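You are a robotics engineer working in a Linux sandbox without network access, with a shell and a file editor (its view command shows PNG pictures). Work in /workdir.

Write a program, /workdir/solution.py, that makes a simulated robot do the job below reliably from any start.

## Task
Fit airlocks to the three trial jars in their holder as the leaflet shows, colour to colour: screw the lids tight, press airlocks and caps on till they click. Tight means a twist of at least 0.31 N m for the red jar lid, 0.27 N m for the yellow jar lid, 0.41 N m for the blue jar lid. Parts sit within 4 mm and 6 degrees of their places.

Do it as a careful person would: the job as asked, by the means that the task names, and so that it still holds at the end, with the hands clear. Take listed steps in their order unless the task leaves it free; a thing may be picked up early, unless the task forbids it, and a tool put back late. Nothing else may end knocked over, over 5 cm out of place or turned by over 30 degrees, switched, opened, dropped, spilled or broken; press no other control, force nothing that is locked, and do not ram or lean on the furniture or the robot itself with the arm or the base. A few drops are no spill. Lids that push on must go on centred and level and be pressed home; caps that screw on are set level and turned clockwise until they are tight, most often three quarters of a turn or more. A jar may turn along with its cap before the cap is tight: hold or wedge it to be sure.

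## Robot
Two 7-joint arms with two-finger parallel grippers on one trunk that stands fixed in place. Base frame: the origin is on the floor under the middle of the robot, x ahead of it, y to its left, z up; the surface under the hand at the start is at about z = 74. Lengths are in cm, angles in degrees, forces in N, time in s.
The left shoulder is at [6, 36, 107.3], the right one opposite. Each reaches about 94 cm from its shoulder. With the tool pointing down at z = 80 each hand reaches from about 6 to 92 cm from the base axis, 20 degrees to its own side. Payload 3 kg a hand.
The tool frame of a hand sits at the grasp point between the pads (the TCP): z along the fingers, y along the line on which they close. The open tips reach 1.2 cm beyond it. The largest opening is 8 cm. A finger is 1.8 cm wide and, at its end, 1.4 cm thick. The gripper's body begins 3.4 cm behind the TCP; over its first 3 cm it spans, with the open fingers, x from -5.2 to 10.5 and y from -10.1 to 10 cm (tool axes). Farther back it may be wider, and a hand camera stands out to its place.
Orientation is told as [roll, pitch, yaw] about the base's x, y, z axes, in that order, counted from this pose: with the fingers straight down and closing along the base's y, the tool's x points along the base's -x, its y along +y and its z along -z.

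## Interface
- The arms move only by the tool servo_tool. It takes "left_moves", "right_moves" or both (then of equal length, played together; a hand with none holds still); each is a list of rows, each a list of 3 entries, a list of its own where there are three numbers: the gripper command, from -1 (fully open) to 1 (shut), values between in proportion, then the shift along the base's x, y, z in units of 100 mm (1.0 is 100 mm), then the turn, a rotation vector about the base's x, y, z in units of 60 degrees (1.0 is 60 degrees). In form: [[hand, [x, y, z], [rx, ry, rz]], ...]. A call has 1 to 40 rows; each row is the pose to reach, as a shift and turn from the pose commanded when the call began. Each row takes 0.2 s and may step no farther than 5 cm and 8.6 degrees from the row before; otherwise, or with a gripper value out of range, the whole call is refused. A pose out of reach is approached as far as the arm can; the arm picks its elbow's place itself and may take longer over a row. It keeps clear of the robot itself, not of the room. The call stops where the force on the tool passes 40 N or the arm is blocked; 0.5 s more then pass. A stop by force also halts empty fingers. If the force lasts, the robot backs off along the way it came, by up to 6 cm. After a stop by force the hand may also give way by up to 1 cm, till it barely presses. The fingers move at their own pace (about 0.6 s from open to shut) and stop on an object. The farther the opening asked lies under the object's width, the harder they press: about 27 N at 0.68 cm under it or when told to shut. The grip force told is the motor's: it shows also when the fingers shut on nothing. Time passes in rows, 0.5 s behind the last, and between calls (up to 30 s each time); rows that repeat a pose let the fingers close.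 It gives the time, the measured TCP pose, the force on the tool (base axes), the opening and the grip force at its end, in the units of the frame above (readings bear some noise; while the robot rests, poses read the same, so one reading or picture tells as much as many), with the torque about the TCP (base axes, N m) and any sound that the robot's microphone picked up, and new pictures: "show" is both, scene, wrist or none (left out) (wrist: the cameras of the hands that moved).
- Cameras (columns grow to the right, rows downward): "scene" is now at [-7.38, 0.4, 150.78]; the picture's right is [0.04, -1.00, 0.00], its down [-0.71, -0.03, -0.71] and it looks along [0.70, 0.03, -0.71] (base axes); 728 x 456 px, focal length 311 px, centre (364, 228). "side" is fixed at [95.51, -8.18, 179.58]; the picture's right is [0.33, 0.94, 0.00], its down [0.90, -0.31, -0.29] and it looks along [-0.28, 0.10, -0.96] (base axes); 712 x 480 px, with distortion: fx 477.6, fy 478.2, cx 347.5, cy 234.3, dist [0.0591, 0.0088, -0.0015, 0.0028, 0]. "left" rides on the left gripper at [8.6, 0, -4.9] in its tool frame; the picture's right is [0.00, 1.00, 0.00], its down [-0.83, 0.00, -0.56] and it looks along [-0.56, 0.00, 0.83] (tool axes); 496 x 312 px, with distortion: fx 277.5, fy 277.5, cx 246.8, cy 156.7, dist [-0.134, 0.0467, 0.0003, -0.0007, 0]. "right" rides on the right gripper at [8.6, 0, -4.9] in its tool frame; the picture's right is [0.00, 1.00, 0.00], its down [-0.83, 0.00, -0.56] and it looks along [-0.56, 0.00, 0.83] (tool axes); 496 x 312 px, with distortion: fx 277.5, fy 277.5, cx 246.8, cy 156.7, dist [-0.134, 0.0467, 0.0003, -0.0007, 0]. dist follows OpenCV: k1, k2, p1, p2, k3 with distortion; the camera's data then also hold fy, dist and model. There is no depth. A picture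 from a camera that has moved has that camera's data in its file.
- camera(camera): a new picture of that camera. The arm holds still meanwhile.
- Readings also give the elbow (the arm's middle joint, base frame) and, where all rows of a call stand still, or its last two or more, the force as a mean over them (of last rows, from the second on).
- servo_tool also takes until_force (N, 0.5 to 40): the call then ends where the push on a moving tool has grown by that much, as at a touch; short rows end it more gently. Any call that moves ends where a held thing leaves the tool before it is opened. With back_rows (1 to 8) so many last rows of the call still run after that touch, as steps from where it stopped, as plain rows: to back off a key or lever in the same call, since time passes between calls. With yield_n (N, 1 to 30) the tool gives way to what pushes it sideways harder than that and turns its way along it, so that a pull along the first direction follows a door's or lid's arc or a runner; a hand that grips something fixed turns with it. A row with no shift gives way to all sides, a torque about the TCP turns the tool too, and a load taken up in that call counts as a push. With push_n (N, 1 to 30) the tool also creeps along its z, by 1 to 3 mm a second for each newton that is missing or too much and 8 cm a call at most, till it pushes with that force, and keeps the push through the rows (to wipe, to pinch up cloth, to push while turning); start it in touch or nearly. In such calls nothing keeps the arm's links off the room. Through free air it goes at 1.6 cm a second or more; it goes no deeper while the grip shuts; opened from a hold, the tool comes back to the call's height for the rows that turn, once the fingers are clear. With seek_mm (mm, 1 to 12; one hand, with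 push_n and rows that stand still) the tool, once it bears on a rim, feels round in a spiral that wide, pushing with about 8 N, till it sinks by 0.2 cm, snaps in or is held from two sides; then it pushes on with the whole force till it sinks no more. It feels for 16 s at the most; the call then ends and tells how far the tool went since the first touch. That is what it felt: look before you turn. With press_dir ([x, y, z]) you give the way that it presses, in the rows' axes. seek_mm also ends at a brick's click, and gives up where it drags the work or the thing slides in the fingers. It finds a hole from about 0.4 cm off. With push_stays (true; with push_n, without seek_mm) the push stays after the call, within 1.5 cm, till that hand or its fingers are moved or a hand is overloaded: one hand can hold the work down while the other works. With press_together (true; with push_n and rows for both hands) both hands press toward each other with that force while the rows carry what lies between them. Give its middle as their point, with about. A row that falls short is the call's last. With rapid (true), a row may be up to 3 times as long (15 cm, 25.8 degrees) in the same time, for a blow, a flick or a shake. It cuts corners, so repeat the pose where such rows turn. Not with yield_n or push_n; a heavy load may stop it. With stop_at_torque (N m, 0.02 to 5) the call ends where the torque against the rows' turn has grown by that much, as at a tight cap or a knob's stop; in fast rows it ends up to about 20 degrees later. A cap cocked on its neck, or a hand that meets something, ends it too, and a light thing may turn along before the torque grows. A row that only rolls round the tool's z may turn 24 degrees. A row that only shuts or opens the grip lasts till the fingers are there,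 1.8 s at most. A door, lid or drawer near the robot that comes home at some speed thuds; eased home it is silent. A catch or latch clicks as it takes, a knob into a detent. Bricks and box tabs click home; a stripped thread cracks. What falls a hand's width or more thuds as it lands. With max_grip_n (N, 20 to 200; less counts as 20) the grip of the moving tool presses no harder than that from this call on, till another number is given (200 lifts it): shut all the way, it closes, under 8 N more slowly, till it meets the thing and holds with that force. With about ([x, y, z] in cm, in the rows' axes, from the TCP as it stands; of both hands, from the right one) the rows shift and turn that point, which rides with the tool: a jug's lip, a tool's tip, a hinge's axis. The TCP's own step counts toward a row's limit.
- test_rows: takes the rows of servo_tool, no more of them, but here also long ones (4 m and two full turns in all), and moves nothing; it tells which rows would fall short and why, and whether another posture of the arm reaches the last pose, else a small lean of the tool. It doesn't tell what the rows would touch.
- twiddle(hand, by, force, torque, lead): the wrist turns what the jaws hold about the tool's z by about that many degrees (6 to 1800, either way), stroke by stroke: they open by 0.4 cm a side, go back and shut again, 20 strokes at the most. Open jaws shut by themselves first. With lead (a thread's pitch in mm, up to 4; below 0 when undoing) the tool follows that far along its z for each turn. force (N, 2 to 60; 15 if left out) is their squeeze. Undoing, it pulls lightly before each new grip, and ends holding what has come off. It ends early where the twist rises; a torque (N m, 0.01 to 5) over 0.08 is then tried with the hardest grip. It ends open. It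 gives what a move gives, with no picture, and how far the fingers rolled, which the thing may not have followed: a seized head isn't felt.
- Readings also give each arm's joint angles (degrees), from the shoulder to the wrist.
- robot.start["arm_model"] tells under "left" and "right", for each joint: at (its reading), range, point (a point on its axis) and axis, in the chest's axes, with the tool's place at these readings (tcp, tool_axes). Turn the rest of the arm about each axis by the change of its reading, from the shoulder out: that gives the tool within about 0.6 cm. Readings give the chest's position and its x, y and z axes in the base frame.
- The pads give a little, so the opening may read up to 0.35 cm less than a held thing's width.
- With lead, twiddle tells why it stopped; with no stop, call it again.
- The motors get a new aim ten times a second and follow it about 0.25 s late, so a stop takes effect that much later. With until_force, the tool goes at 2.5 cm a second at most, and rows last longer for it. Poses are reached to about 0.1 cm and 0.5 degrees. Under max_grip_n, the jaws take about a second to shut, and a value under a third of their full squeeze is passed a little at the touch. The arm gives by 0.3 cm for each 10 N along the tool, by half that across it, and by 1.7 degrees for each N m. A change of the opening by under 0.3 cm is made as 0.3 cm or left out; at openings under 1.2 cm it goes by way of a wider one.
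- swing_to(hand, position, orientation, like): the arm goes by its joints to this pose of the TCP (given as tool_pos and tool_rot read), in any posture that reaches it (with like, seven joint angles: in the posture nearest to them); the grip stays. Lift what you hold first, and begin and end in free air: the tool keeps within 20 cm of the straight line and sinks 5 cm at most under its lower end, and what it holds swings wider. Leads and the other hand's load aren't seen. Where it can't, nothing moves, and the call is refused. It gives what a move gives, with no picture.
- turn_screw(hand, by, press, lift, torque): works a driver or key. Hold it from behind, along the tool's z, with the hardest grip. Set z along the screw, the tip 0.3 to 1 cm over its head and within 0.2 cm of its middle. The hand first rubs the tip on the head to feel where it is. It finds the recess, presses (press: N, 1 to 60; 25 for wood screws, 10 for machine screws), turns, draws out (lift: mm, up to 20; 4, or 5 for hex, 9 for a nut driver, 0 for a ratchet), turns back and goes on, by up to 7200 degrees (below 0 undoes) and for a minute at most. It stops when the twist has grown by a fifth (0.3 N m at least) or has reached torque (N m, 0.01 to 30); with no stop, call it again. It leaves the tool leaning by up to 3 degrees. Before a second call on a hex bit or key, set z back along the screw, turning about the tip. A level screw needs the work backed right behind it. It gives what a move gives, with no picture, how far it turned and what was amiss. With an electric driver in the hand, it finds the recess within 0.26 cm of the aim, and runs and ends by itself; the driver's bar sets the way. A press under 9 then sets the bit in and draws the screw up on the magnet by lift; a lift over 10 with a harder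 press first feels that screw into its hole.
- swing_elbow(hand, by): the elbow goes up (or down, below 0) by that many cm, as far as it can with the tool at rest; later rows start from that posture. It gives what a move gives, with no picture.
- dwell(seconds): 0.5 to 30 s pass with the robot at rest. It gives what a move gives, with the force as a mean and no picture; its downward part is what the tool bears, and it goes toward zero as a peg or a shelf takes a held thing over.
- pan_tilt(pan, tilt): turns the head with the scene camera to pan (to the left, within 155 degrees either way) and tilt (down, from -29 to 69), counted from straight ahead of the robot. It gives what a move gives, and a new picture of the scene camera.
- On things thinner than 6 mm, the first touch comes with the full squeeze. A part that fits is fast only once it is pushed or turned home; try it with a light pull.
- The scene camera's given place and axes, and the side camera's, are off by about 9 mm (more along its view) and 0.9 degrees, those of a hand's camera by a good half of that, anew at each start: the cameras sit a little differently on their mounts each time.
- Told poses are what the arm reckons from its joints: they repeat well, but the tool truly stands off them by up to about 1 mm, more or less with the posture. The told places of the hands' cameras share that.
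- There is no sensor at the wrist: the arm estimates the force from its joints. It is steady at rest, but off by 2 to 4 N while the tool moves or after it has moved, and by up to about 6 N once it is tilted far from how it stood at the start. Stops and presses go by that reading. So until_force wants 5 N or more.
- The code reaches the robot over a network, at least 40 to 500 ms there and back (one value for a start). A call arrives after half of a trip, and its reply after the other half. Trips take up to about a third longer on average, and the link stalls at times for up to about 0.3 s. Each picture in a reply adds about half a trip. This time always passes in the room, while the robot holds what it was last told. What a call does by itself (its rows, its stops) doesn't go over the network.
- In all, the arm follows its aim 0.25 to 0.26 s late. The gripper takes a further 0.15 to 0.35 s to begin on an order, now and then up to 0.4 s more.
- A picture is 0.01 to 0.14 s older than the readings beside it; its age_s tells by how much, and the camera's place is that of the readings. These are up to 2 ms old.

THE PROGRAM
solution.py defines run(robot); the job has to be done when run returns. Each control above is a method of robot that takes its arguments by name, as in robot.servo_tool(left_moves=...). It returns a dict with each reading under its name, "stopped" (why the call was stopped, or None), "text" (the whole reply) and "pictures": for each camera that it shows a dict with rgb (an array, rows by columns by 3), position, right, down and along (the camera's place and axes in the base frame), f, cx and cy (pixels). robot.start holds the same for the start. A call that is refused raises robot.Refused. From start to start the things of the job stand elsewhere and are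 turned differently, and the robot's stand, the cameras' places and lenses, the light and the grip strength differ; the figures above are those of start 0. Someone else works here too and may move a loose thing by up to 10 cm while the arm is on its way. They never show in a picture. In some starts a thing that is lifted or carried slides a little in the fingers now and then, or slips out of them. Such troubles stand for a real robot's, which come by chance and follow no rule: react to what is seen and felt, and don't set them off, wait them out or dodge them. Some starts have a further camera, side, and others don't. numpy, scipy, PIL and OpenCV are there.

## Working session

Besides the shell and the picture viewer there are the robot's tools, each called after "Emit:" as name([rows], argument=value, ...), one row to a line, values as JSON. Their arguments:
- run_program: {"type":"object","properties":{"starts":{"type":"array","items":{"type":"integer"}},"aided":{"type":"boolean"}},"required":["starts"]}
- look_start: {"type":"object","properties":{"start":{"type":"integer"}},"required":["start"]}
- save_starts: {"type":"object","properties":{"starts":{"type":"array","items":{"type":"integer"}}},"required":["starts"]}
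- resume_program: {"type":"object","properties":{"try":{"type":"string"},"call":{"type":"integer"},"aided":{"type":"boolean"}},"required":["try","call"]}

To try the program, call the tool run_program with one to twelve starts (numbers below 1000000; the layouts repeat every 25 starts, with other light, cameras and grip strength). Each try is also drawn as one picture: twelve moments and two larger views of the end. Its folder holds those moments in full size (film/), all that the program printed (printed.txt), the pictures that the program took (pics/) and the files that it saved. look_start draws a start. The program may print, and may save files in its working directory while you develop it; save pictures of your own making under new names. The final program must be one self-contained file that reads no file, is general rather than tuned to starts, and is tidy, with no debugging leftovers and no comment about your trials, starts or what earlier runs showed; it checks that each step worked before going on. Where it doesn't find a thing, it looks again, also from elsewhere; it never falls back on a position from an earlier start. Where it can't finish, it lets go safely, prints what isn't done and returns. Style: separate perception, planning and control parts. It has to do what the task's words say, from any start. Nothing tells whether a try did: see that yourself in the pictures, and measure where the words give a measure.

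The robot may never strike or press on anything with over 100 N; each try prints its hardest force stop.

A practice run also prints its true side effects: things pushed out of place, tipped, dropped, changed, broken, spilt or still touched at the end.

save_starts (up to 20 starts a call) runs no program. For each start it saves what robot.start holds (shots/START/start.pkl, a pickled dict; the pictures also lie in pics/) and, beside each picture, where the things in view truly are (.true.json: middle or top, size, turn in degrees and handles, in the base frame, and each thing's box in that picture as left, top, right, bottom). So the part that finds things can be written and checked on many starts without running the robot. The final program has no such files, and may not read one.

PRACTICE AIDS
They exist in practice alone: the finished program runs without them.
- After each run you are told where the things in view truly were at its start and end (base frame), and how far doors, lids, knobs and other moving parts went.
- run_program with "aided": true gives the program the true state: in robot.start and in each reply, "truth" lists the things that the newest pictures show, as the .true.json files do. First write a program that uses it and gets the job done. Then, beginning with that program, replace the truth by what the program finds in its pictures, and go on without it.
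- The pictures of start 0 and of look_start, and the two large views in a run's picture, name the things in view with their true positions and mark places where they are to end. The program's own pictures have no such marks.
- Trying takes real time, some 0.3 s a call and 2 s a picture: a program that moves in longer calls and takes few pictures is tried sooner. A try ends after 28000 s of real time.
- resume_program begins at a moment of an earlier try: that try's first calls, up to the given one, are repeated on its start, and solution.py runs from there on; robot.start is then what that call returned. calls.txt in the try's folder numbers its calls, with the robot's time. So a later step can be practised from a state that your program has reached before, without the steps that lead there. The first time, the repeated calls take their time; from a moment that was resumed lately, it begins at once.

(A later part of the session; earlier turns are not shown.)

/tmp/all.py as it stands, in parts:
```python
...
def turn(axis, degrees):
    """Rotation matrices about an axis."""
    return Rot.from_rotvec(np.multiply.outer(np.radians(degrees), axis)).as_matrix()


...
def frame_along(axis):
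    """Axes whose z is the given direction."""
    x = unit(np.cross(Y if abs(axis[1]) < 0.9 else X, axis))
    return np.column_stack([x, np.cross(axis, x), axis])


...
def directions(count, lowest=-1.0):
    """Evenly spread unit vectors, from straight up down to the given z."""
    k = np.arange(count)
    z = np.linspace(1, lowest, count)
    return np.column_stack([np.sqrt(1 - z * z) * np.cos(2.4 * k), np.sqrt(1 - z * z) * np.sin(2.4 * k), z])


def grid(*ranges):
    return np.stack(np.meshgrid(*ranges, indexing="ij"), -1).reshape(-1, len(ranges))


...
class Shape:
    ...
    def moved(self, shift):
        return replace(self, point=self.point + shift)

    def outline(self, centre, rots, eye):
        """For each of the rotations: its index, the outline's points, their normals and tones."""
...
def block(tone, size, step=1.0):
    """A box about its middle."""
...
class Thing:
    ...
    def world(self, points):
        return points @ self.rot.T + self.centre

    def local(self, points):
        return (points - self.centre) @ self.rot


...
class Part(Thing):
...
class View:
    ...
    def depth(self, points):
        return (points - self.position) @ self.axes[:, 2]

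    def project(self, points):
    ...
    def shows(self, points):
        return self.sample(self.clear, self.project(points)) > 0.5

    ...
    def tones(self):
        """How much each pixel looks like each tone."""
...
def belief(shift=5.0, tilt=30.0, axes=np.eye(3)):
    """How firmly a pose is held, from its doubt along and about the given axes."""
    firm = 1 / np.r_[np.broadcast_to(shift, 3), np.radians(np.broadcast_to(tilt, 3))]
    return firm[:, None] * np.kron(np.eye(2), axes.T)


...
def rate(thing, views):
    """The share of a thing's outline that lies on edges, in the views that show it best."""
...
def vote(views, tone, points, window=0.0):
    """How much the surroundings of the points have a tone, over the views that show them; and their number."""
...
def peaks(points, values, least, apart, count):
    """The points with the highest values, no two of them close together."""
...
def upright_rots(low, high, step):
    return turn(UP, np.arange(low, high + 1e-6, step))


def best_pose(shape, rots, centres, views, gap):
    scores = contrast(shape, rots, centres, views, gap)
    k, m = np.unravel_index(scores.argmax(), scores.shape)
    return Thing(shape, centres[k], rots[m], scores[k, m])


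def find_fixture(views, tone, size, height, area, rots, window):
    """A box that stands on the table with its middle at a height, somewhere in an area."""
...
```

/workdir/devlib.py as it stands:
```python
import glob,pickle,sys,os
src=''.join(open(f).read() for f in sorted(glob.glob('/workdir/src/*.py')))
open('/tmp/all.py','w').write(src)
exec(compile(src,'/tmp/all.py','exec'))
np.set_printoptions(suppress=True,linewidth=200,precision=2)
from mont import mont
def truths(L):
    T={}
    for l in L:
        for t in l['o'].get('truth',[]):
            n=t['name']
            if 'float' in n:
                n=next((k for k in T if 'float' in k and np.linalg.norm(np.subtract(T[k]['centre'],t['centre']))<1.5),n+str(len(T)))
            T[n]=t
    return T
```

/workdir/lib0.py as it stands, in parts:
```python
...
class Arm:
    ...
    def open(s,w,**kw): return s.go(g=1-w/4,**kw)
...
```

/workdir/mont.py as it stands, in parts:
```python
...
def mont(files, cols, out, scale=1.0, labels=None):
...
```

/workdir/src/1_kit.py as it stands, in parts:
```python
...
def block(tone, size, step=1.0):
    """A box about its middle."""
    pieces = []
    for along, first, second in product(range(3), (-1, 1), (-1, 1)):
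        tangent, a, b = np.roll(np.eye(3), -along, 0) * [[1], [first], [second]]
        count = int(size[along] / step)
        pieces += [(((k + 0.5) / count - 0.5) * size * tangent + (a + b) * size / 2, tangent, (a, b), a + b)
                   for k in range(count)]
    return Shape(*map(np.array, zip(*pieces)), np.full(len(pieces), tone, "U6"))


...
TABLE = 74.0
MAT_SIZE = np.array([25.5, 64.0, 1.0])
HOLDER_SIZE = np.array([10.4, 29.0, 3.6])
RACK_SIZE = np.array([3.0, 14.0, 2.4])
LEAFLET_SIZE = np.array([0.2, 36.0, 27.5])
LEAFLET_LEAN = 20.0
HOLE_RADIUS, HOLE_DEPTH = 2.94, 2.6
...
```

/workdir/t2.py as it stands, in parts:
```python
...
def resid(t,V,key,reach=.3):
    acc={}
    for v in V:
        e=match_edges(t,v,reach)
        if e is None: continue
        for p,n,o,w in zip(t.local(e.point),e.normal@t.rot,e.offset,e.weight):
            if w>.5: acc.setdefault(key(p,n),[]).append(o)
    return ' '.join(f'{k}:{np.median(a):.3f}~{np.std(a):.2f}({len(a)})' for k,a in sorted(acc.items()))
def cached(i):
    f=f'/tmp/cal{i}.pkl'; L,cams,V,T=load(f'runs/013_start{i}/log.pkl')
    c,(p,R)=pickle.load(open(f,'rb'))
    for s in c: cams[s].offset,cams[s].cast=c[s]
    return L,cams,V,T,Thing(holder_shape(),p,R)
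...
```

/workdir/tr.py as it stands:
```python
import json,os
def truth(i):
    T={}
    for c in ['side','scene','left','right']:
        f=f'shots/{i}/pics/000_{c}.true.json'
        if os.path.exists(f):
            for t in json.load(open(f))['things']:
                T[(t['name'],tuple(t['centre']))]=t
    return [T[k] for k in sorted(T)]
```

View /workdir/v/a.png

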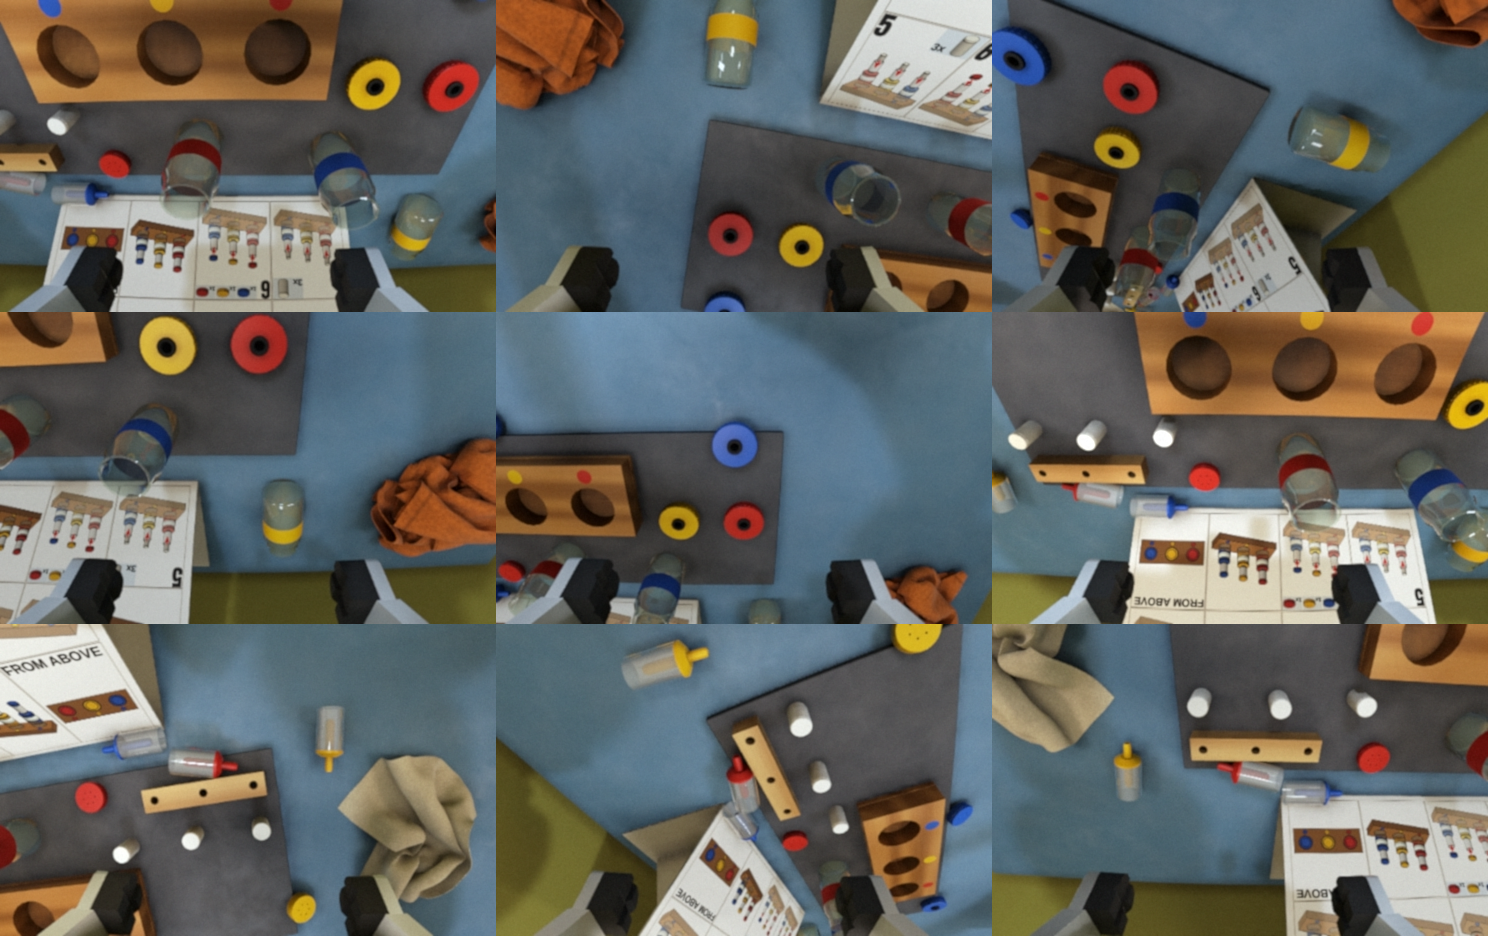

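```bash
cd /workdir && cat > t1.py <<'E'
from t2 import *
def key(size):
    def f(p,n):
        k=[i for i in range(3) if abs(abs(p[i])-size[i]/2)<1e-3]
        return ''.join('xyz'[i]+'+-'[int(p[i]<0)] for i in k)
    return f
for i in (1,3,5):
    L,cams,V,T,h=cached(i)
    for tone,size,c,R in (('mat',np.array([26,68,1.]),[5,0,-2.3],np.eye(3)),('wood',np.array([3,14,2.4]),[14.5,-25,-0.6],np.eye(3)),('white',np.array([.2,42,28.5]),[26.8,0,10.5],turn(Y,21))):
        t=Thing(block(tone,size,min(1,size.min()*.99) if tone!='white' else 1),h.world(np.array(c)),R)
        fit([(t,V,belief(**LEVEL) if tone!='white' else belief(2,(.01,5,5)))],(2,1,.6,.4,.3))
        print(i,tone,h.local(t.centre),Rot.from_matrix(t.rot).as_rotvec(degrees=True),round(rate(t,V),2),resid(t,V,key(size),.8))
E
python t1.py
```

```text
1 mat [ 4.98 -0.02 -2.3 ] [ 0.    0.   -0.04] 0.75 x+y+:-0.087~0.00(1) x+y-:0.005~0.00(1) x+z+:-0.043~0.16(731) x-y+:-0.057~0.00(1) x-y-:-0.061~0.00(1) x-z+:-0.048~0.09(373) x-z-:0.008~0.07(189) y+z+:-0.011~0.17(121) y+z-:-0.034~0.18(16) y-z+:-0.010~0.23(137) y-z-:-0.011~0.14(22)
1 wood [ 14.05 -24.68  -0.6 ] [-0.   -0.   -0.24] 0.61 x+y+:-0.160~0.10(13) x+y-:0.089~0.21(4) x+z+:-0.223~0.05(125) x+z-:-0.279~0.00(1) x-y+:-0.049~0.14(8) x-y-:0.395~0.32(12) x-z+:-0.061~0.02(14) x-z-:-0.035~0.11(132) y+z+:0.005~0.05(13) y+z-:0.050~0.06(22) y-z+:0.324~0.31(22) y-z-:0.637~0.03(2)
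1 white [29.42 -0.03 10.03] [ 0.01 29.36 -0.05] 0.84 x+y+:-0.005~0.09(51) x+y-:0.011~0.04(52) x-y+:0.023~0.04(40) x-y-:0.000~0.06(41) x-z-:0.001~0.24(550)
3 mat [ 4.97  0.06 -2.3 ] [-0.    0.   -0.03] 0.65 x+y+:-0.051~0.00(1) x+y-:-0.115~0.00(1) x+z+:-0.050~0.25(592) x+z-:0.114~0.09(31) x-y+:-0.099~0.00(1) x-y-:-0.020~0.00(1) x-z+:-0.058~0.14(339) x-z-:-0.033~0.11(178) y+z+:-0.084~0.09(149) y+z-:-0.363~0.17(22) y-z+:-0.041~0.23(140) y-z-:-0.098~0.02(20)
3 wood [ 14.07 -24.62  -0.6 ] [-0.   -0.   -0.21] 0.53 x+y+:-0.171~0.13(11) x+y-:-0.072~0.00(1) x+z+:-0.235~0.13(84) x+z-:-0.066~0.26(4) x-y+:-0.011~0.10(8) x-y-:0.439~0.33(13) x-z+:-0.008~0.02(14) x-z-:-0.036~0.13(114) y+z+:0.016~0.24(10) y+z-:0.039~0.05(19) y-z+:0.400~0.36(17) y-z-:0.578~0.04(3)
3 white [29.43  0.05 10.03] [ 0.02 29.48 -0.11] 0.78 x+y+:0.000~0.03(50) x+y-:-0.010~0.09(54) x-y+:-0.024~0.08(38) x-y-:0.024~0.22(25) x-z-:-0.003~0.23(519)
5 mat [ 5.  -0.  -2.3] [-0.    0.   -0.02] 0.66 x+y+:-0.089~0.00(1) x+y-:-0.066~0.00(1) x+z+:-0.039~0.26(586) x-y+:-0.071~0.00(1) x-y-:-0.424~0.00(1) x-z+:-0.030~0.07(358) x-z-:-0.013~0.08(199) y+z+:-0.055~0.22(120) y+z-:-0.064~0.01(14) y-z+:-0.039~0.26(114) y-z-:-0.074~0.02(20)
5 wood [ 13.97 -24.64  -0.6 ] [-0.  -0.  -1.3] 0.6 x+y+:-0.121~0.22(15) x+y-:0.317~0.05(4) x+z+:-0.149~0.09(124) x+z-:-0.124~0.10(12) x-y+:-0.001~0.08(8) x-y-:0.178~0.22(10) x-z+:-0.132~0.09(14) x-z-:-0.099~0.12(116) y+z+:0.010~0.06(15) y+z-:0.030~0.08(19) y-z+:0.404~0.26(22) y-z-:0.619~0.00(1)
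5 white [29.63  1.97 10.12] [-0.06 29.22  0.34] 0.85 x+y+:-0.005~0.03(53) x+y-:-0.004~0.04(51) x-y+:-0.001~0.28(33) x-y-:0.001~0.12(47) x-z-:0.002~0.19(510)
```

```bash
cd /workdir && cat > t3.py <<'E'
from tr import truth
import numpy as np
for i in range(25):
    T=truth(i); h=[t for t in T if t['name']=='jar holder']
    if not h: print(i,'no holder'); continue
    h=np.array(h[0]['centre']); s=f'{i} h({h[0]:.0f},{h[1]:.0f}) '
    for t in T:
        n=t['name']
        if ('airlock' in n and 'cap' not in n) or 'float' in n or ('trial' in n and (t['tilt'] or 'yellow' in n)):
            d=np.array(t['centre'])-h
            if d[0]>16 or t['tilt']>5: s+=f"{n.split()[-1][0].upper()}({d[0]:.0f},{d[1]:.0f},{t['centre'][2]-70:.1f})y{t['yaw']:.0f}t{t['tilt']} "
    print(s)
E
python t3.py
```

```text
0 h(64,6) A(19,-1,6.3)y15t61 F(13,-37,5.1)y2t90 F(20,-17,5.1)y-92t90 A(30,-32,5.7)y-5t90 J(27,27,6.7)y-91t90 
1 no holder
2 h(64,1) A(18,-9,6.6)y-7t105 A(10,-25,6.7)y-178t90 F(19,-20,5.6)y-134t0 F(19,-35,5.0)y-128t90 A(17,-26,6.6)y166t90 J(23,30,9.4)y114t0 
3 h(59,6) A(21,-17,5.6)y0t90 A(17,-26,6.6)y164t90 A(18,-41,5.7)y80t90 J(28,33,6.8)y-86t90 
4 h(59,1) A(11,-16,6.6)y-104t90 F(6,-36,5.0)y176t90 A(14,-40,5.7)y-90t90 J(14,44,6.8)y-5t90 
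5 h(59,-4) A(17,-17,6.6)y-179t90 A(8,-29,6.6)y-93t90 F(4,-33,6.0)y-46t90 F(5,-25,6.0)y44t90 A(26,-42,5.7)y-48t90 J(22,31,9.4)y14t0 
6 h(64,1) A(16,-16,6.6)y-82t90 A(5,-29,6.6)y-115t90 F(21,-24,5.0)y-95t90 A(28,-35,5.7)y174t90 J(13,42,6.8)y-2t90 
7 h(59,6) A(16,-1,6.6)y-156t90 F(20,-17,5.1)y-83t90 A(18,-30,6.6)y-168t90 J(21,31,9.4)y-36t0 
8 h(59,1) A(15,-15,6.6)y168t90 A(17,-24,6.6)y99t90 F(14,-36,5.0)y-4t90 A(10,-32,6.6)y88t90 J(16,45,6.8)y-23t90 
9 h(59,-4) A(18,-13,6.6)y68t90 A(12,-41,5.7)y81t90 J(17,38,9.4)y101t0 
10 no holder
11 h(59,-4) A(13,-14,6.7)y77t90 A(22,-24,5.6)y94t90 A(35,-20,6.0)y-68t90 J(17,33,10.4)y-106t0 
12 h(59,-9) F(20,-23,5.0)y-89t90 J(27,32,6.8)y94t90 
13 h(64,-9) A(20,-18,5.6)y-1t90 F(20,-32,5.0)y93t90 A(12,-43,5.7)y81t90 J(21,34,9.4)y-140t0 
14 h(64,1) A(11,-19,6.6)y-17t90 A(10,-25,6.6)y-179t90 F(20,-25,5.0)y87t90 A(29,-32,5.7)y-13t90 J(14,44,6.8)y1t90 
15 h(64,1) A(15,3,6.6)y-175t90 A(18,-24,6.6)y132t90 F(20,-13,5.0)y91t90 J(16,43,6.8)y174t90 
16 h(59,-4) A(13,-5,6.6)y-156t90 J(21,44,6.8)y176t90 
17 h(59,1) A(21,-20,5.6)y-5t90 A(21,-26,5.6)y-12t90 F(6,-38,5.0)y178t90 A(9,-28,6.7)y-173t90 J(17,33,10.4)y65t0 
18 no holder
19 h(59,6) A(20,-10,5.9)y22t81 A(18,-25,6.6)y-118t90 A(14,-42,5.7)y83t90 J(22,29,9.4)y27t0 
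20 h(59,1) A(7,-18,6.7)y-178t90 A(10,-25,8.2)y-139t41 F(20,-30,5.0)y-89t90 F(20,-22,5.0)y90t90 A(7,-25,6.6)y4t90 J(21,30,9.4)y-30t0 
21 h(69,1) A(17,0,6.6)y-52t90 J(21,30,9.4)y-83t0 
22 h(64,1) A(9,-14,6.6)y23t90 A(19,-23,7.3)y-98t59 
23 h(64,-4) A(14,-13,6.6)y-72t90 
24 h(59,-9) A(14,-15,6.6)y11t90 A(22,-31,5.6)y-1t90 F(17,-1,6.6)y-113t0 F(20,-22,5.0)y-86t90 A(11,-32,6.6)y-88t90 J(18,43,6.7)y0t90 
```

```bash
cd /workdir
python - <<'E'
import re
s=open('src/1_kit.py').read()
s=s.replace("[25.5, 64.0, 1.0]","[25.9, 67.9, 1.0]").replace("[3.0, 14.0, 2.4]","[2.8, 14.6, 2.4]").replace("[0.2, 36.0, 27.5]","[0.2, 42.0, 29.7]").replace("LEAFLET_LEAN = 20.0","LEAFLET_LEAN = 29.5")
s=s.replace("count = int(size[along] / step)","count = max(1, int(size[along] / step))")
open('src/1_kit.py','w').write(s)
E
cat > t1.py <<'E'
from t2 import *
def key(size):
    def f(p,n):
        k=[i for i in range(3) if abs(abs(p[i])-size[i]/2)<1e-3]
        return ''.join('xyz'[i]+'+-'[int(p[i]<0)] for i in k)
    return f
for i in (0,1,2,3,5,20):
    L,cams,V,T,h=cached(i)
    area=h.centre[:2]+grid(np.arange(-25,45,1.),np.arange(-50,50,1.))
    for tone,size,z,R,w in (('mat',MAT_SIZE,74.5,upright_rots(-90,90,5),22),('wood',RACK_SIZE,76.2,upright_rots(-90,90,10),2.5),('white',LEAFLET_SIZE,87.2,upright_rots(-45,45,5)@turn(Y,LEAFLET_LEAN),15)):
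        t0=time.time(); a=area[np.any(np.abs(h.local(np.c_[area,area[:,0]*0])[:,:2])>HOLDER_SIZE[:2]/2+3,1)] if tone=='wood' else area
        t=find_fixture(V,tone,size,z,a,R,w)
        print(i,tone,h.local(t.centre),Rot.from_matrix(t.rot).as_rotvec(degrees=True),round(rate(t,V),2),round(time.time()-t0,1),resid(t,V,key(size),.5) if i==3 else '')
E
python t1.py
```

```text
0 mat [  4.96 -20.92  -2.3 ] [-0.   -0.    0.01] 0.54 3.0 
0 wood [ 13.96 -24.95  -0.6 ] [ 0.   -0.    0.03] 0.64 0.8 
0 white [29.81 -0.   10.4 ] [ 0.   29.5  -0.01] 0.84 1.5 
1 mat [  4.95 -15.45  -2.3 ] [-0.   -0.   -0.04] 0.6 3.2 
1 wood [ 13.96 -24.97  -0.6 ] [-0.   -0.   -0.19] 0.82 0.8 
1 white [29.84 -0.03 10.4 ] [ 0.03 29.5  -0.12] 0.79 1.6 
2 mat [ 4.98 16.32 -2.3 ] [-0.   -0.    0.04] 0.53 3.2 
2 wood [ 13.98 -24.97  -0.6 ] [ 0.   -0.   -0.17] 0.56 0.7 
2 white [29.86  0.02 10.4 ] [-0.02 29.5   0.09] 0.79 1.5 
3 mat [ 4.96 16.34 -2.3 ] [ 0.   -0.   -0.04] 0.49 2.9 x+y-:0.284~0.18(2) x+z+:-0.002~0.15(485) x+z-:0.189~0.08(21) x-y-:0.126~0.12(3) x-z+:-0.019~0.11(280) x-z-:0.022~0.08(130) y+z+:0.643~0.00(1) y-z+:0.037~0.22(29) y-z-:-0.226~0.20(8)
3 wood [ 13.98 -24.95  -0.6 ] [-0.   -0.   -0.22] 0.66 0.8 x+y+:-0.018~0.10(10) x+y-:-0.079~0.00(1) x+z+:-0.085~0.13(86) x+z-:0.283~0.24(3) x-y+:0.007~0.13(8) x-y-:0.035~0.21(14) x-z+:-0.004~0.02(14) x-z-:-0.037~0.14(130) y+z+:0.027~0.04(6) y+z-:0.022~0.04(12) y-z+:0.030~0.09(14) y-z-:0.117~0.10(2)
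3 white [29.82  0.05 10.4 ] [-0.01 29.5   0.03] 0.74 1.7 x+y+:-0.040~0.05(50) x+y-:-0.112~0.11(54) x-y+:0.046~0.09(38) x-y-:0.142~0.14(26) x-z-:-0.020~0.13(492) y+z-:-0.146~0.08(4) y-z-:-0.223~0.11(3)
5 mat [ 4.99 17.52 -2.3 ] [ 0.   -0.   -0.06] 0.5 3.9 
5 wood [ 13.97 -24.93  -0.6 ] [ 0.   -0.   -0.08] 0.82 1.1 
5 white [30.14  1.94 10.4 ] [-0.1  29.5   0.39] 0.77 1.6 
20 mat [ 4.95 11.9  -2.3 ] [0.   0.   0.04] 0.56 3.4 
20 wood [ 13.91 -24.98  -0.6 ] [-0.  -0.  -0.3] 0.65 0.8 
20 white [29.85  0.06 10.4 ] [-0.01 29.5   0.06] 0.78 1.7 
```

```bash
cd /workdir && cat > t4.py <<'E'
from t2 import *
import itertools
def find_mat(views, holder):
    steps = np.arange(-50, 50, 0.5)
    points = holder.centre + grid(steps, steps, [-HOLDER_SIZE[2] / 2])
    dark = np.uint8(vote(views, "mat", points)[0] > 0.35).reshape(len(steps), -1)
    dark = cv2.morphologyEx(cv2.morphologyEx(dark, cv2.MORPH_CLOSE, np.ones((7, 7))), cv2.MORPH_OPEN, np.ones((5, 5)))
    patches = cv2.findContours(dark.T.copy(), cv2.RETR_EXTERNAL, cv2.CHAIN_APPROX_SIMPLE)[0]
    middle, (width, length), angle = cv2.minAreaRect(max(patches, key=cv2.contourArea))
    centre = np.r_[holder.centre[:2] + np.array(middle) / 2 + steps[0], TABLE + MAT_SIZE[2] / 2]
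    mat = Thing(block("mat", MAT_SIZE), centre, turn(UP, angle + 90 * (width > length)))
    fit([(mat, views, belief(**LEVEL))], (4, 2, 1, 0.5, 0.3))
    mat.rating = rate(mat, views)
    return mat
def guess_part(kind, colour, seed, views):
    rots = np.array([frame_along(axis) for axis in (directions(160,-0.5) if kind is AIRLOCK else directions(70, 0))])
    shape = kind.shape(colour, 0.8).moved(-kind.anchor * UP)
    guess = best_pose(shape, rots, seed + grid(*[[-0.6, 0, 0.6]] * 3), views, 0.3)
    part = Part.at(kind, colour, guess.centre - kind.anchor * guess.rot[:, 2], guess.rot[:, 2])
    fit([(part, views, belief(1.5, 20))], (1.0, 0.6, 0.4, 0.25))
    part.rating = rate(part, views); part.c=guess.rating
    return part
NAMES={'jar':'%s trial jar','lid':'%s jar lid','airlock':'%s airlock','cap':'%s airlock cap'}
def true_of(T,p):
    if p.kind is FLOAT: return min((t for k,t in T.items() if 'float' in k),key=lambda t:np.linalg.norm(t['centre']-p.centre))
    return T.get(NAMES[p.kind.name]%p.colour)
if __name__=='__main__':
  for i in map(int,sys.argv[1:]):
    L,cams,V,T,h=cached(i); t0=time.time()
    mat=find_mat(V,h); print(i,'mat',h.local(mat.centre),mat.rating)
    leaf=Thing(None,h.world(np.array([29.85,2*(i==5),10.4])),turn(Y,29.5))
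    P=h.centre*[1,1,0]+grid(np.arange(-22,42,.8),np.arange(-60,60,.8),[75,75.8,76.7,77.6,79.5,80.6])
    l=leaf.local(P); P=P[~((l[:,0]>-.7)&(abs(l[:,1])<21.3)&(P[:,0]<h.centre[0]+42))&~np.all(abs(h.local(P))<HOLDER_SIZE/2+[0,0,1],1)]
    for col in (*COLOURS,'white'):
        val,cnt=vote(V,col,P,1.2); val=val*(cnt>=2)
        for s in peaks(P,val,.2,3,9):
            vs=sorted([v for v in V if v.shows(s[None])[0]],key=lambda v:np.linalg.norm(v.position-s))[:8]
            out=''
            for k in ((FLOAT,) if col=='white' else (JAR,LID,AIRLOCK,CAP)):
                p=guess_part(k,col,s,vs); t=true_of(T,p); e=np.linalg.norm(p.centre-t['centre']) if t else 99
                out+=f' {k.name[0]} {p.rating:.2f}/{p.c:.2f}'+(f'*{e:.2f}' if e<1.5 else '')
            print('  ',col[0],np.round(h.local(s)).astype(int),f'{val[np.argmin(np.linalg.norm(P-s,axis=1))]:.2f}',len(vs),out)
    print(time.time()-t0)
E
python t4.py 0 20
```

```text
0 mat [ 4.96 -0.02 -2.3 ] 0.7283682994903514
   r [ 11 -16  -1] 0.98 8  j 0.19/0.22 l 0.22/0.28 a 0.11/0.14 c 0.74/0.79*0.09
   r [ 5 30  0] 0.97 8  j 0.38/0.27 l 0.48/0.44*0.72 a 0.10/0.15 c 0.39/0.47
   r [ 3 33 -1] 0.95 6  j 0.29/0.24 l 0.32/0.24*0.66 a 0.11/0.14 c 0.33/0.37
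   r [ 6 34 -1] 0.92 7  j 0.21/0.17 l 0.29/0.21*0.38 a 0.09/0.13 c 0.34/0.37
   r [8 9 4] 0.82 8  j 0.76/0.17*0.21 l 0.14/0.18 a 0.26/0.19 c 0.38/0.43
   r [ 8 12  3] 0.70 8  j 0.75/0.16*0.21 l 0.19/0.18 a 0.21/0.18 c 0.37/0.36
   r [ 14 -16  -2] 0.64 8  j 0.19/0.20 l 0.19/0.18 a 0.13/0.11 c 0.65/0.27*0.15
   r [ 10 -14   1] 0.63 8  j 0.21/0.15 l 0.19/0.18 a 0.11/0.13 c 0.65/0.37*0.12
   r [ 9 10  1] 0.63 8  j 0.74/0.25*0.21 l 0.20/0.22 a 0.20/0.18 c 0.41/0.35
   y [ 6 19  0] 0.98 8  j 0.19/0.25 l 0.49/0.30*0.27 a 0.15/0.17 c 0.33/0.48
   y [ 3 20  0] 0.97 8  j 0.32/0.25 l 0.35/0.27 a 0.08/0.14 c 0.33/0.42
   y [ -1 -18   0] 0.97 8  j 0.20/0.21 l 0.18/0.29 a 0.16/0.16 c 0.59/0.85*0.35
   y [27 26  3] 0.93 5  j 0.72/0.29*0.19 l 0.33/0.28 a 0.25/0.21 c 0.46/0.47
   y [ 36 -35   4] 0.93 4  j 0.16/0.20 l 0.17/0.17 a 0.04/0.09 c 0.22/0.21
   y [37 34  4] 0.93 4  j 0.23/0.15 l 0.20/0.14 a 0.19/0.09 c 0.15/0.21
   y [ 39 -38   3] 0.93 4  j 0.19/0.26 l 0.23/0.23 a 0.08/0.10 c 0.29/0.22
   y [39 36  3] 0.93 4  j 0.28/0.18 l 0.18/0.17 a 0.07/0.11 c 0.21/0.23
   y [ 41 -39   1] 0.93 4  j 0.22/0.22 l 0.33/0.26 a 0.12/0.13 c 0.42/0.34
   b [-14  -8  -2] 0.97 8  j 0.20/0.29 l 0.24/0.31 a 0.14/0.15 c 0.86/0.78*0.15
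   b [-8 26 -1] 0.95 6  j 0.50/0.24 l 0.48/0.31*0.77 a 0.12/0.15 c 0.42/0.42
   b [-8 30 -1] 0.93 4  j 0.50/0.23 l 0.37/0.29*0.42 a 0.16/0.15 c 0.39/0.37
   b [12 20  3] 0.85 8  j 0.73/0.20*0.19 l 0.22/0.20 a 0.21/0.17 c 0.40/0.42
   b [-11  30  -2] 0.79 4  j 0.26/0.16 l 0.33/0.20*1.16 a 0.15/0.15 c 0.35/0.30
   b [-6 28  0] 0.76 7  j 0.52/0.16 l 0.21/0.20 a 0.15/0.16 c 0.34/0.37
   b [-12  -9   1] 0.69 8  j 0.25/0.17 l 0.26/0.23 a 0.11/0.16 c 0.78/0.42*0.11
   b [-8 23  4] 0.66 5  j 0.46/0.18 l 0.45/0.18 a 0.12/0.13 c 0.38/0.25
   b [ 25 -18   4] 0.60 6  j 0.12/0.06 l 0.06/0.05 a 0.18/0.21 c 0.26/0.21
   w [23 -3  0] 0.97 8  f 0.30/0.24
   w [ 23 -14   0] 0.97 8  f 0.32/0.23
   w [23  9  0] 0.97 8  f 0.37/0.27
   w [23 -7  0] 0.96 8  f 0.29/0.32
   w [ 23 -10   0] 0.95 8  f 0.26/0.23
   w [25 10  4] 0.93 6  f 0.34/0.19
   w [20 -2  3] 0.93 8  f 0.23/0.21
   w [23  0  0] 0.93 8  f 0.32/0.22
   w [ 24 -18   1] 0.93 8  f 0.26/0.25
26.10222625732422
20 mat [ 4.95  0.   -2.3 ] 0.7122417017154583
   r [ 15 -14  -1] 0.97 8  j 0.20/0.28 l 0.26/0.29 a 0.17/0.14 c 0.80/0.73*0.10
   r [ 4 31 -1] 0.97 8  j 0.38/0.20 l 0.44/0.27*0.67 a 0.10/0.14 c 0.36/0.46
   r [ 2 33  0] 0.96 7  j 0.22/0.25 l 0.36/0.29*0.81 a 0.10/0.14 c 0.40/0.44
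   r [ 5 34 -1] 0.94 6  j 0.31/0.23 l 0.30/0.29*0.41 a 0.15/0.13 c 0.34/0.41
   r [14  2  4] 0.86 8  j 0.69/0.21*0.27 l 0.29/0.22 a 0.24/0.20 c 0.42/0.47
   r [16  5  3] 0.77 8  j 0.69/0.21*0.27 l 0.20/0.23 a 0.23/0.18 c 0.40/0.38
   r [ 13 -12   0] 0.74 8  j 0.21/0.17 l 0.22/0.21 a 0.11/0.14 c 0.54/0.40*0.25
   r [ 25 -12   4] 0.70 7  j 0.16/0.04 l 0.11/0.06 a 0.26/0.23 c 0.34/0.20
   r [17  2  1] 0.63 8  j 0.69/0.31*0.27 l 0.29/0.25 a 0.23/0.15 c 0.46/0.34
   y [ 9 18  0] 0.98 8  j 0.19/0.28 l 0.46/0.34*0.38 a 0.10/0.14 c 0.27/0.42
   y [ 7 21 -1] 0.98 8  j 0.31/0.25 l 0.28/0.32*0.47 a 0.08/0.13 c 0.30/0.43
   y [ -2 -30  -1] 0.96 8  j 0.19/0.18 l 0.23/0.25 a 0.16/0.17 c 0.78/0.75*0.11
   y [36 34  4] 0.93 4  j 0.12/0.18 l 0.13/0.16 a 0.05/0.08 c 0.30/0.18
   y [37 37  4] 0.93 4  j 0.15/0.22 l 0.18/0.19 a 0.05/0.09 c 0.24/0.19
   y [ 38 -37   3] 0.93 4  j 0.14/0.20 l 0.22/0.17 a 0.04/0.10 c 0.26/0.23
   y [40 38  3] 0.93 4  j 0.16/0.25 l 0.24/0.21 a 0.07/0.09 c 0.10/0.21
   y [ 41 -39   1] 0.93 4  j 0.17/0.21 l 0.28/0.24 a 0.10/0.11 c 0.35/0.27
   y [ 36 -34   4] 0.93 4  j 0.17/0.14 l 0.16/0.14 a 0.04/0.09 c 0.23/0.20
   b [-2 23  0] 0.97 8  j 0.27/0.21 l 0.40/0.29*0.27 a 0.09/0.15 c 0.36/0.47
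   b [-5 26 -1] 0.96 7  j 0.23/0.21 l 0.24/0.24*0.91 a 0.17/0.16 c 0.26/0.39
   b [  3 -37  -2] 0.95 6  j 0.21/0.23 l 0.25/0.26 a 0.12/0.17 c 0.83/0.74*0.13
   b [-2 26 -1] 0.93 8  j 0.26/0.19 l 0.32/0.26*0.57 a 0.10/0.16 c 0.31/0.38
   b [  6 -16   1] 0.91 8  j 0.22/0.15 l 0.16/0.17 a 0.48/0.47*0.19 c 0.27/0.36
   b [-5 22  0] 0.83 7  j 0.40/0.16 l 0.36/0.21*0.36 a 0.14/0.15 c 0.37/0.34
   b [16 20  3] 0.79 8  j 0.73/0.20*0.20 l 0.26/0.23 a 0.19/0.15 c 0.37/0.42
   b [-3 20  3] 0.69 8  j 0.35/0.13 l 0.14/0.14 a 0.13/0.10 c 0.35/0.24
   b [-4 24  3] 0.68 7  j 0.34/0.20 l 0.39/0.19*0.51 a 0.11/0.12 c 0.21/0.24
   w [23 -7  1] 0.95 8  f 0.28/0.27
   w [ 23 -14   0] 0.95 8  f 0.19/0.22
   w [25 11  4] 0.94 7  f 0.34/0.19
   w [ 23 -10   0] 0.93 8  f 0.30/0.23
   w [ 24 -18   1] 0.93 8  f 0.25/0.26
   w [25  1  4] 0.92 8  f 0.31/0.26
   w [25 20  4] 0.89 6  f 0.45/0.31
   w [ 23 -12   3] 0.88 8  f 0.25/0.25
   w [ 20 -30  -1] 0.86 8  f 0.63/0.61*0.86
22.650949478149414
```

```bash
cd /workdir && cat > t5.py <<'E'
from t4 import *
def blobs(views, tone, points, size):
    inner, count = vote(views, tone, points, size)
    return (inner - vote(views, tone, points, 2.2 * size)[0]) * (count >= 2)
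BL={JAR:(3.5,(76.8,77.8,79.7,80.7)),LID:(4.5,(75.2,76.2)),AIRLOCK:(1.8,(75.6,76.6,77.4)),CAP:(3.2,(74.8,75.8)),FLOAT:(1.8,(75,75.8,76.6))}
if __name__=='__main__':
  for i in map(int,sys.argv[1:]):
    L,cams,V,T,h=cached(i); t0=time.time()
    leaf=Thing(None,h.world(np.array([29.85,2*(i==5),10.4])),turn(Y,29.5)); print(i)
    for k,(size,zs) in BL.items():
      P=h.centre*[1,1,0]+grid(np.arange(-22,42,.6),np.arange(-60,60,.6),zs)
      l=leaf.local(P); P=P[~((l[:,0]>-1)&(abs(l[:,1])<21.3))&~np.all(abs(h.local(P))<HOLDER_SIZE/2+[0,0,1],1)]
      for col in (COLOURS if k is not FLOAT else ('white',)):
        val=blobs(V,col,P,size); out=''
        for s in peaks(P,val,.08,2.5,5 if k is not FLOAT else 9):
            vs=sorted([v for v in V if v.shows(s[None])[0]],key=lambda v:np.linalg.norm(v.position-s))[:8]
            p=guess_part(k,col,s,vs); t=true_of(T,p); e=np.linalg.norm(p.centre-t['centre']) if t else 99
            out+=f' | {val[np.argmin(np.linalg.norm(P-s,axis=1))]:.2f} {p.rating:.2f}/{p.c:.2f}'+(f' *{p.centre-t["centre"]}' if e<1.5 else '')
        print('  ',k.name,col[0],out)
    print(time.time()-t0)
E
python t5.py 0 20
```

```text
0
   jar r  | 0.51 0.19/0.22 | 0.42 0.41/0.36 | 0.29 0.75/0.28 *[0.01 0.05 0.21] | 0.26 0.75/0.27 *[0.   0.05 0.21] | 0.25 0.40/0.18
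   jar y  | 0.48 0.17/0.22 | 0.48 0.29/0.43 | 0.39 0.73/0.58 *[0.18 0.09 0.  ] | 0.33 0.39/0.31 | 0.32 0.39/0.27
   jar b  | 0.43 0.20/0.19 | 0.41 0.51/0.34 | 0.29 0.76/0.22 *[0.01 0.07 0.18] | 0.27 0.76/0.23 *[0.   0.07 0.19] | 0.26 0.50/0.21
   lid r  | 0.49 0.21/0.27 | 0.47 0.81/0.85 *[-0.06  0.05 -0.01] | 0.36 0.80/0.31 *[-0.06  0.05 -0.04] | 0.26 0.21/0.23 *[ 1.03  0.47 -0.37] | 0.25 0.21/0.18
   lid y  | 0.54 0.76/0.72 *[-0.04  0.07 -0.09] | 0.45 0.19/0.28 | 0.32 0.43/0.34 | 0.26 0.24/0.22 *[ 0.42 -0.52 -1.19] | 0.26 0.20/0.21
   lid b  | 0.51 0.77/0.62 *[-0.08  0.09 -0.12] | 0.49 0.27/0.32 | 0.36 0.32/0.36 | 0.26 0.70/0.24 *[-0.21  0.38 -0.45] | 0.22 0.22/0.19
   airlock r  | 0.34 0.14/0.14 | 0.33 0.11/0.14 | 0.33 0.11/0.13 | 0.32 0.13/0.14 | 0.31 0.14/0.15
   airlock y  | 0.38 0.14/0.15 | 0.36 0.12/0.12 | 0.36 0.13/0.17 | 0.35 0.11/0.13 | 0.33 0.20/0.19
   airlock b  | 0.31 0.14/0.17 | 0.30 0.14/0.16 | 0.29 0.12/0.16 | 0.29 0.16/0.14 | 0.24 0.16/0.13
   cap r  | 0.60 0.83/0.76 *[-0.    0.03 -0.04] | 0.41 0.37/0.47 | 0.33 0.39/0.41 | 0.32 0.32/0.39 | 0.26 0.59/0.34 *[ 0.13 -0.04 -0.29]
   cap y  | 0.59 0.60/0.78 *[-0.04 -0.11  0.32] | 0.36 0.32/0.40 | 0.35 0.37/0.45 | 0.28 0.37/0.39 | 0.27 0.52/0.23
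   cap b  | 0.50 0.87/0.74 *[-0.05  0.03 -0.12] | 0.41 0.40/0.47 | 0.37 0.45/0.33 | 0.26 0.39/0.45 | 0.23 0.62/0.34 *[-0.06 -0.08  0.11]
   float w  | 0.45 0.62/0.54 *[-0.29 -0.07  0.47] | 0.39 0.62/0.47 *[-0.02  0.05 -0.07] | 0.31 0.55/0.30 | 0.30 0.55/0.31 | 0.28 0.49/0.29 | 0.28 0.51/0.38 | 0.27 0.49/0.37 | 0.27 0.71/0.56 *[-0.04  0.01 -0.  ] | 0.27 0.49/0.27
19.50198197364807
20
   jar r  | 0.48 0.21/0.23 | 0.42 0.42/0.48 | 0.32 0.69/0.32 *[0.07 0.11 0.23] | 0.29 0.41/0.20 | 0.27 0.69/0.31 *[0.06 0.1  0.25]
   jar y  | 0.46 0.15/0.21 | 0.44 0.31/0.46 | 0.36 0.22/0.16 | 0.36 0.28/0.16 | 0.34 0.42/0.28
   jar b  | 0.42 0.43/0.45 | 0.38 0.21/0.20 | 0.35 0.11/0.14 | 0.31 0.72/0.30 *[-0.01  0.1   0.16] | 0.29 0.39/0.23
   lid r  | 0.48 0.79/0.76 *[-0.07  0.1  -0.11] | 0.44 0.27/0.30 | 0.30 0.43/0.23 | 0.26 0.22/0.23 | 0.25 0.31/0.22 *[ 0.64  0.29 -0.06]
   lid y  | 0.50 0.73/0.72 *[-0.03  0.13 -0.07] | 0.47 0.26/0.28 | 0.34 0.40/0.24 *[-0.31 -0.29  0.3 ] | 0.29 0.73/0.22 *[-0.02  0.14 -0.11] | 0.22 0.27/0.18
   lid b  | 0.50 0.79/0.74 *[-0.04  0.14 -0.04] | 0.40 0.29/0.26 | 0.33 0.23/0.25 *[ 0.78  0.14 -0.15] | 0.29 0.52/0.29 | 0.26 0.15/0.19
   airlock r  | 0.36 0.14/0.13 | 0.34 0.17/0.16 | 0.34 0.10/0.15 | 0.31 0.11/0.12 | 0.30 0.11/0.14
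   airlock y  | 0.37 0.11/0.15 | 0.36 0.31/0.29 | 0.35 0.09/0.12 | 0.35 0.12/0.12 | 0.35 0.16/0.15
   airlock b  | 0.39 0.47/0.39 *[-0.04 -0.02 -0.16] | 0.34 0.15/0.18 | 0.34 0.15/0.17 | 0.33 0.09/0.14 | 0.30 0.14/0.14
   cap r  | 0.57 0.82/0.75 *[ 0.04  0.07 -0.09] | 0.39 0.39/0.47 | 0.38 0.33/0.40 | 0.28 0.59/0.36 *[ 0.25 -0.03 -0.46] | 0.26 0.40/0.42
   cap y  | 0.52 0.77/0.86 *[-0.08  0.06  0.01] | 0.37 0.30/0.48 | 0.35 0.36/0.43 | 0.31 0.32/0.36 | 0.24 0.37/0.30
   cap b  | 0.52 0.83/0.82 *[-0.06  0.02 -0.1 ] | 0.40 0.37/0.44 | 0.36 0.33/0.40 | 0.34 0.36/0.38 | 0.33 0.34/0.42
   float w  | 0.44 0.62/0.56 *[-0.18  0.05  0.85] | 0.43 0.61/0.55 *[-0.05 -0.08  0.78] | 0.27 0.46/0.35 | 0.26 0.63/0.48 *[-0.15  0.04  0.89] | 0.26 0.47/0.30 | 0.25 0.55/0.41 | 0.22 0.53/0.22 | 0.20 0.37/0.28 | 0.20 0.31/0.30
14.969130992889404
```

```bash
cd /workdir && cat >> t2.py <<'E'
def crops(V,c,things=(),n=8,half=3.5,S=150,tone=None,src=None):
    out=[]; c=np.array(c,float)
    for v in sorted([v for v in V if v.shows(c[None])[0]],key=lambda v:np.linalg.norm(v.position-c))[:n]:
        p=v.project(c); k=S/(2*half*v.focal[0]/v.depth(c)); M=np.array([[k,0,S/2-k*p[0]],[0,k,S/2-k*p[1]]])
        im=cv2.warpAffine(v.rgb[:,:,::-1] if tone is None else cv2.cvtColor(v.tones[tone],cv2.COLOR_GRAY2BGR),M,(S,S),flags=cv2.INTER_CUBIC)
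        for t in things:
            _,P,N,_=t.shape.outline(t.centre,t.rot[None],v.position)
            for q in v.project(P)@M[:,:2].T+M[:,2]: cv2.circle(im,tuple(np.int32(q*8)),6,(0,255,0),-1,cv2.LINE_AA,3)
        out.append(im)
    return out+[np.zeros((S,S,3),np.uint8)]*(n-len(out))
E
sed -i "s/^if __name__=='__main__':/def main():/" t2.py && echo "if __name__=='__main__': main()" >> t2.py
cat > t1.py <<'E'
from t4 import *
L,cams,V,T,h=cached(20); ims=[]
fl=[t for k,t in T.items() if 'float' in k]
for t in fl[1:]:
    ims+=crops(V,t['centre'],half=3)
ims+=crops(V,fl[2]['centre'],half=3,tone='white')
for n in ('red airlock','yellow airlock'): ims+=crops(V,T[n]['centre'],half=5)
L,cams,V,T,h=cached(0)
for n in ('red airlock','blue airlock'): ims+=crops(V,T[n]['centre'],half=5)
mont(ims,8,'v/a.png'); print([t['centre'] for t in fl])
E
rm -f v/a.png; python t1.py
```

```text
[[79.2, -21.2, 75.0], [78.9, -28.6, 75.0], [66.3, -31.6, 76.6]]
```

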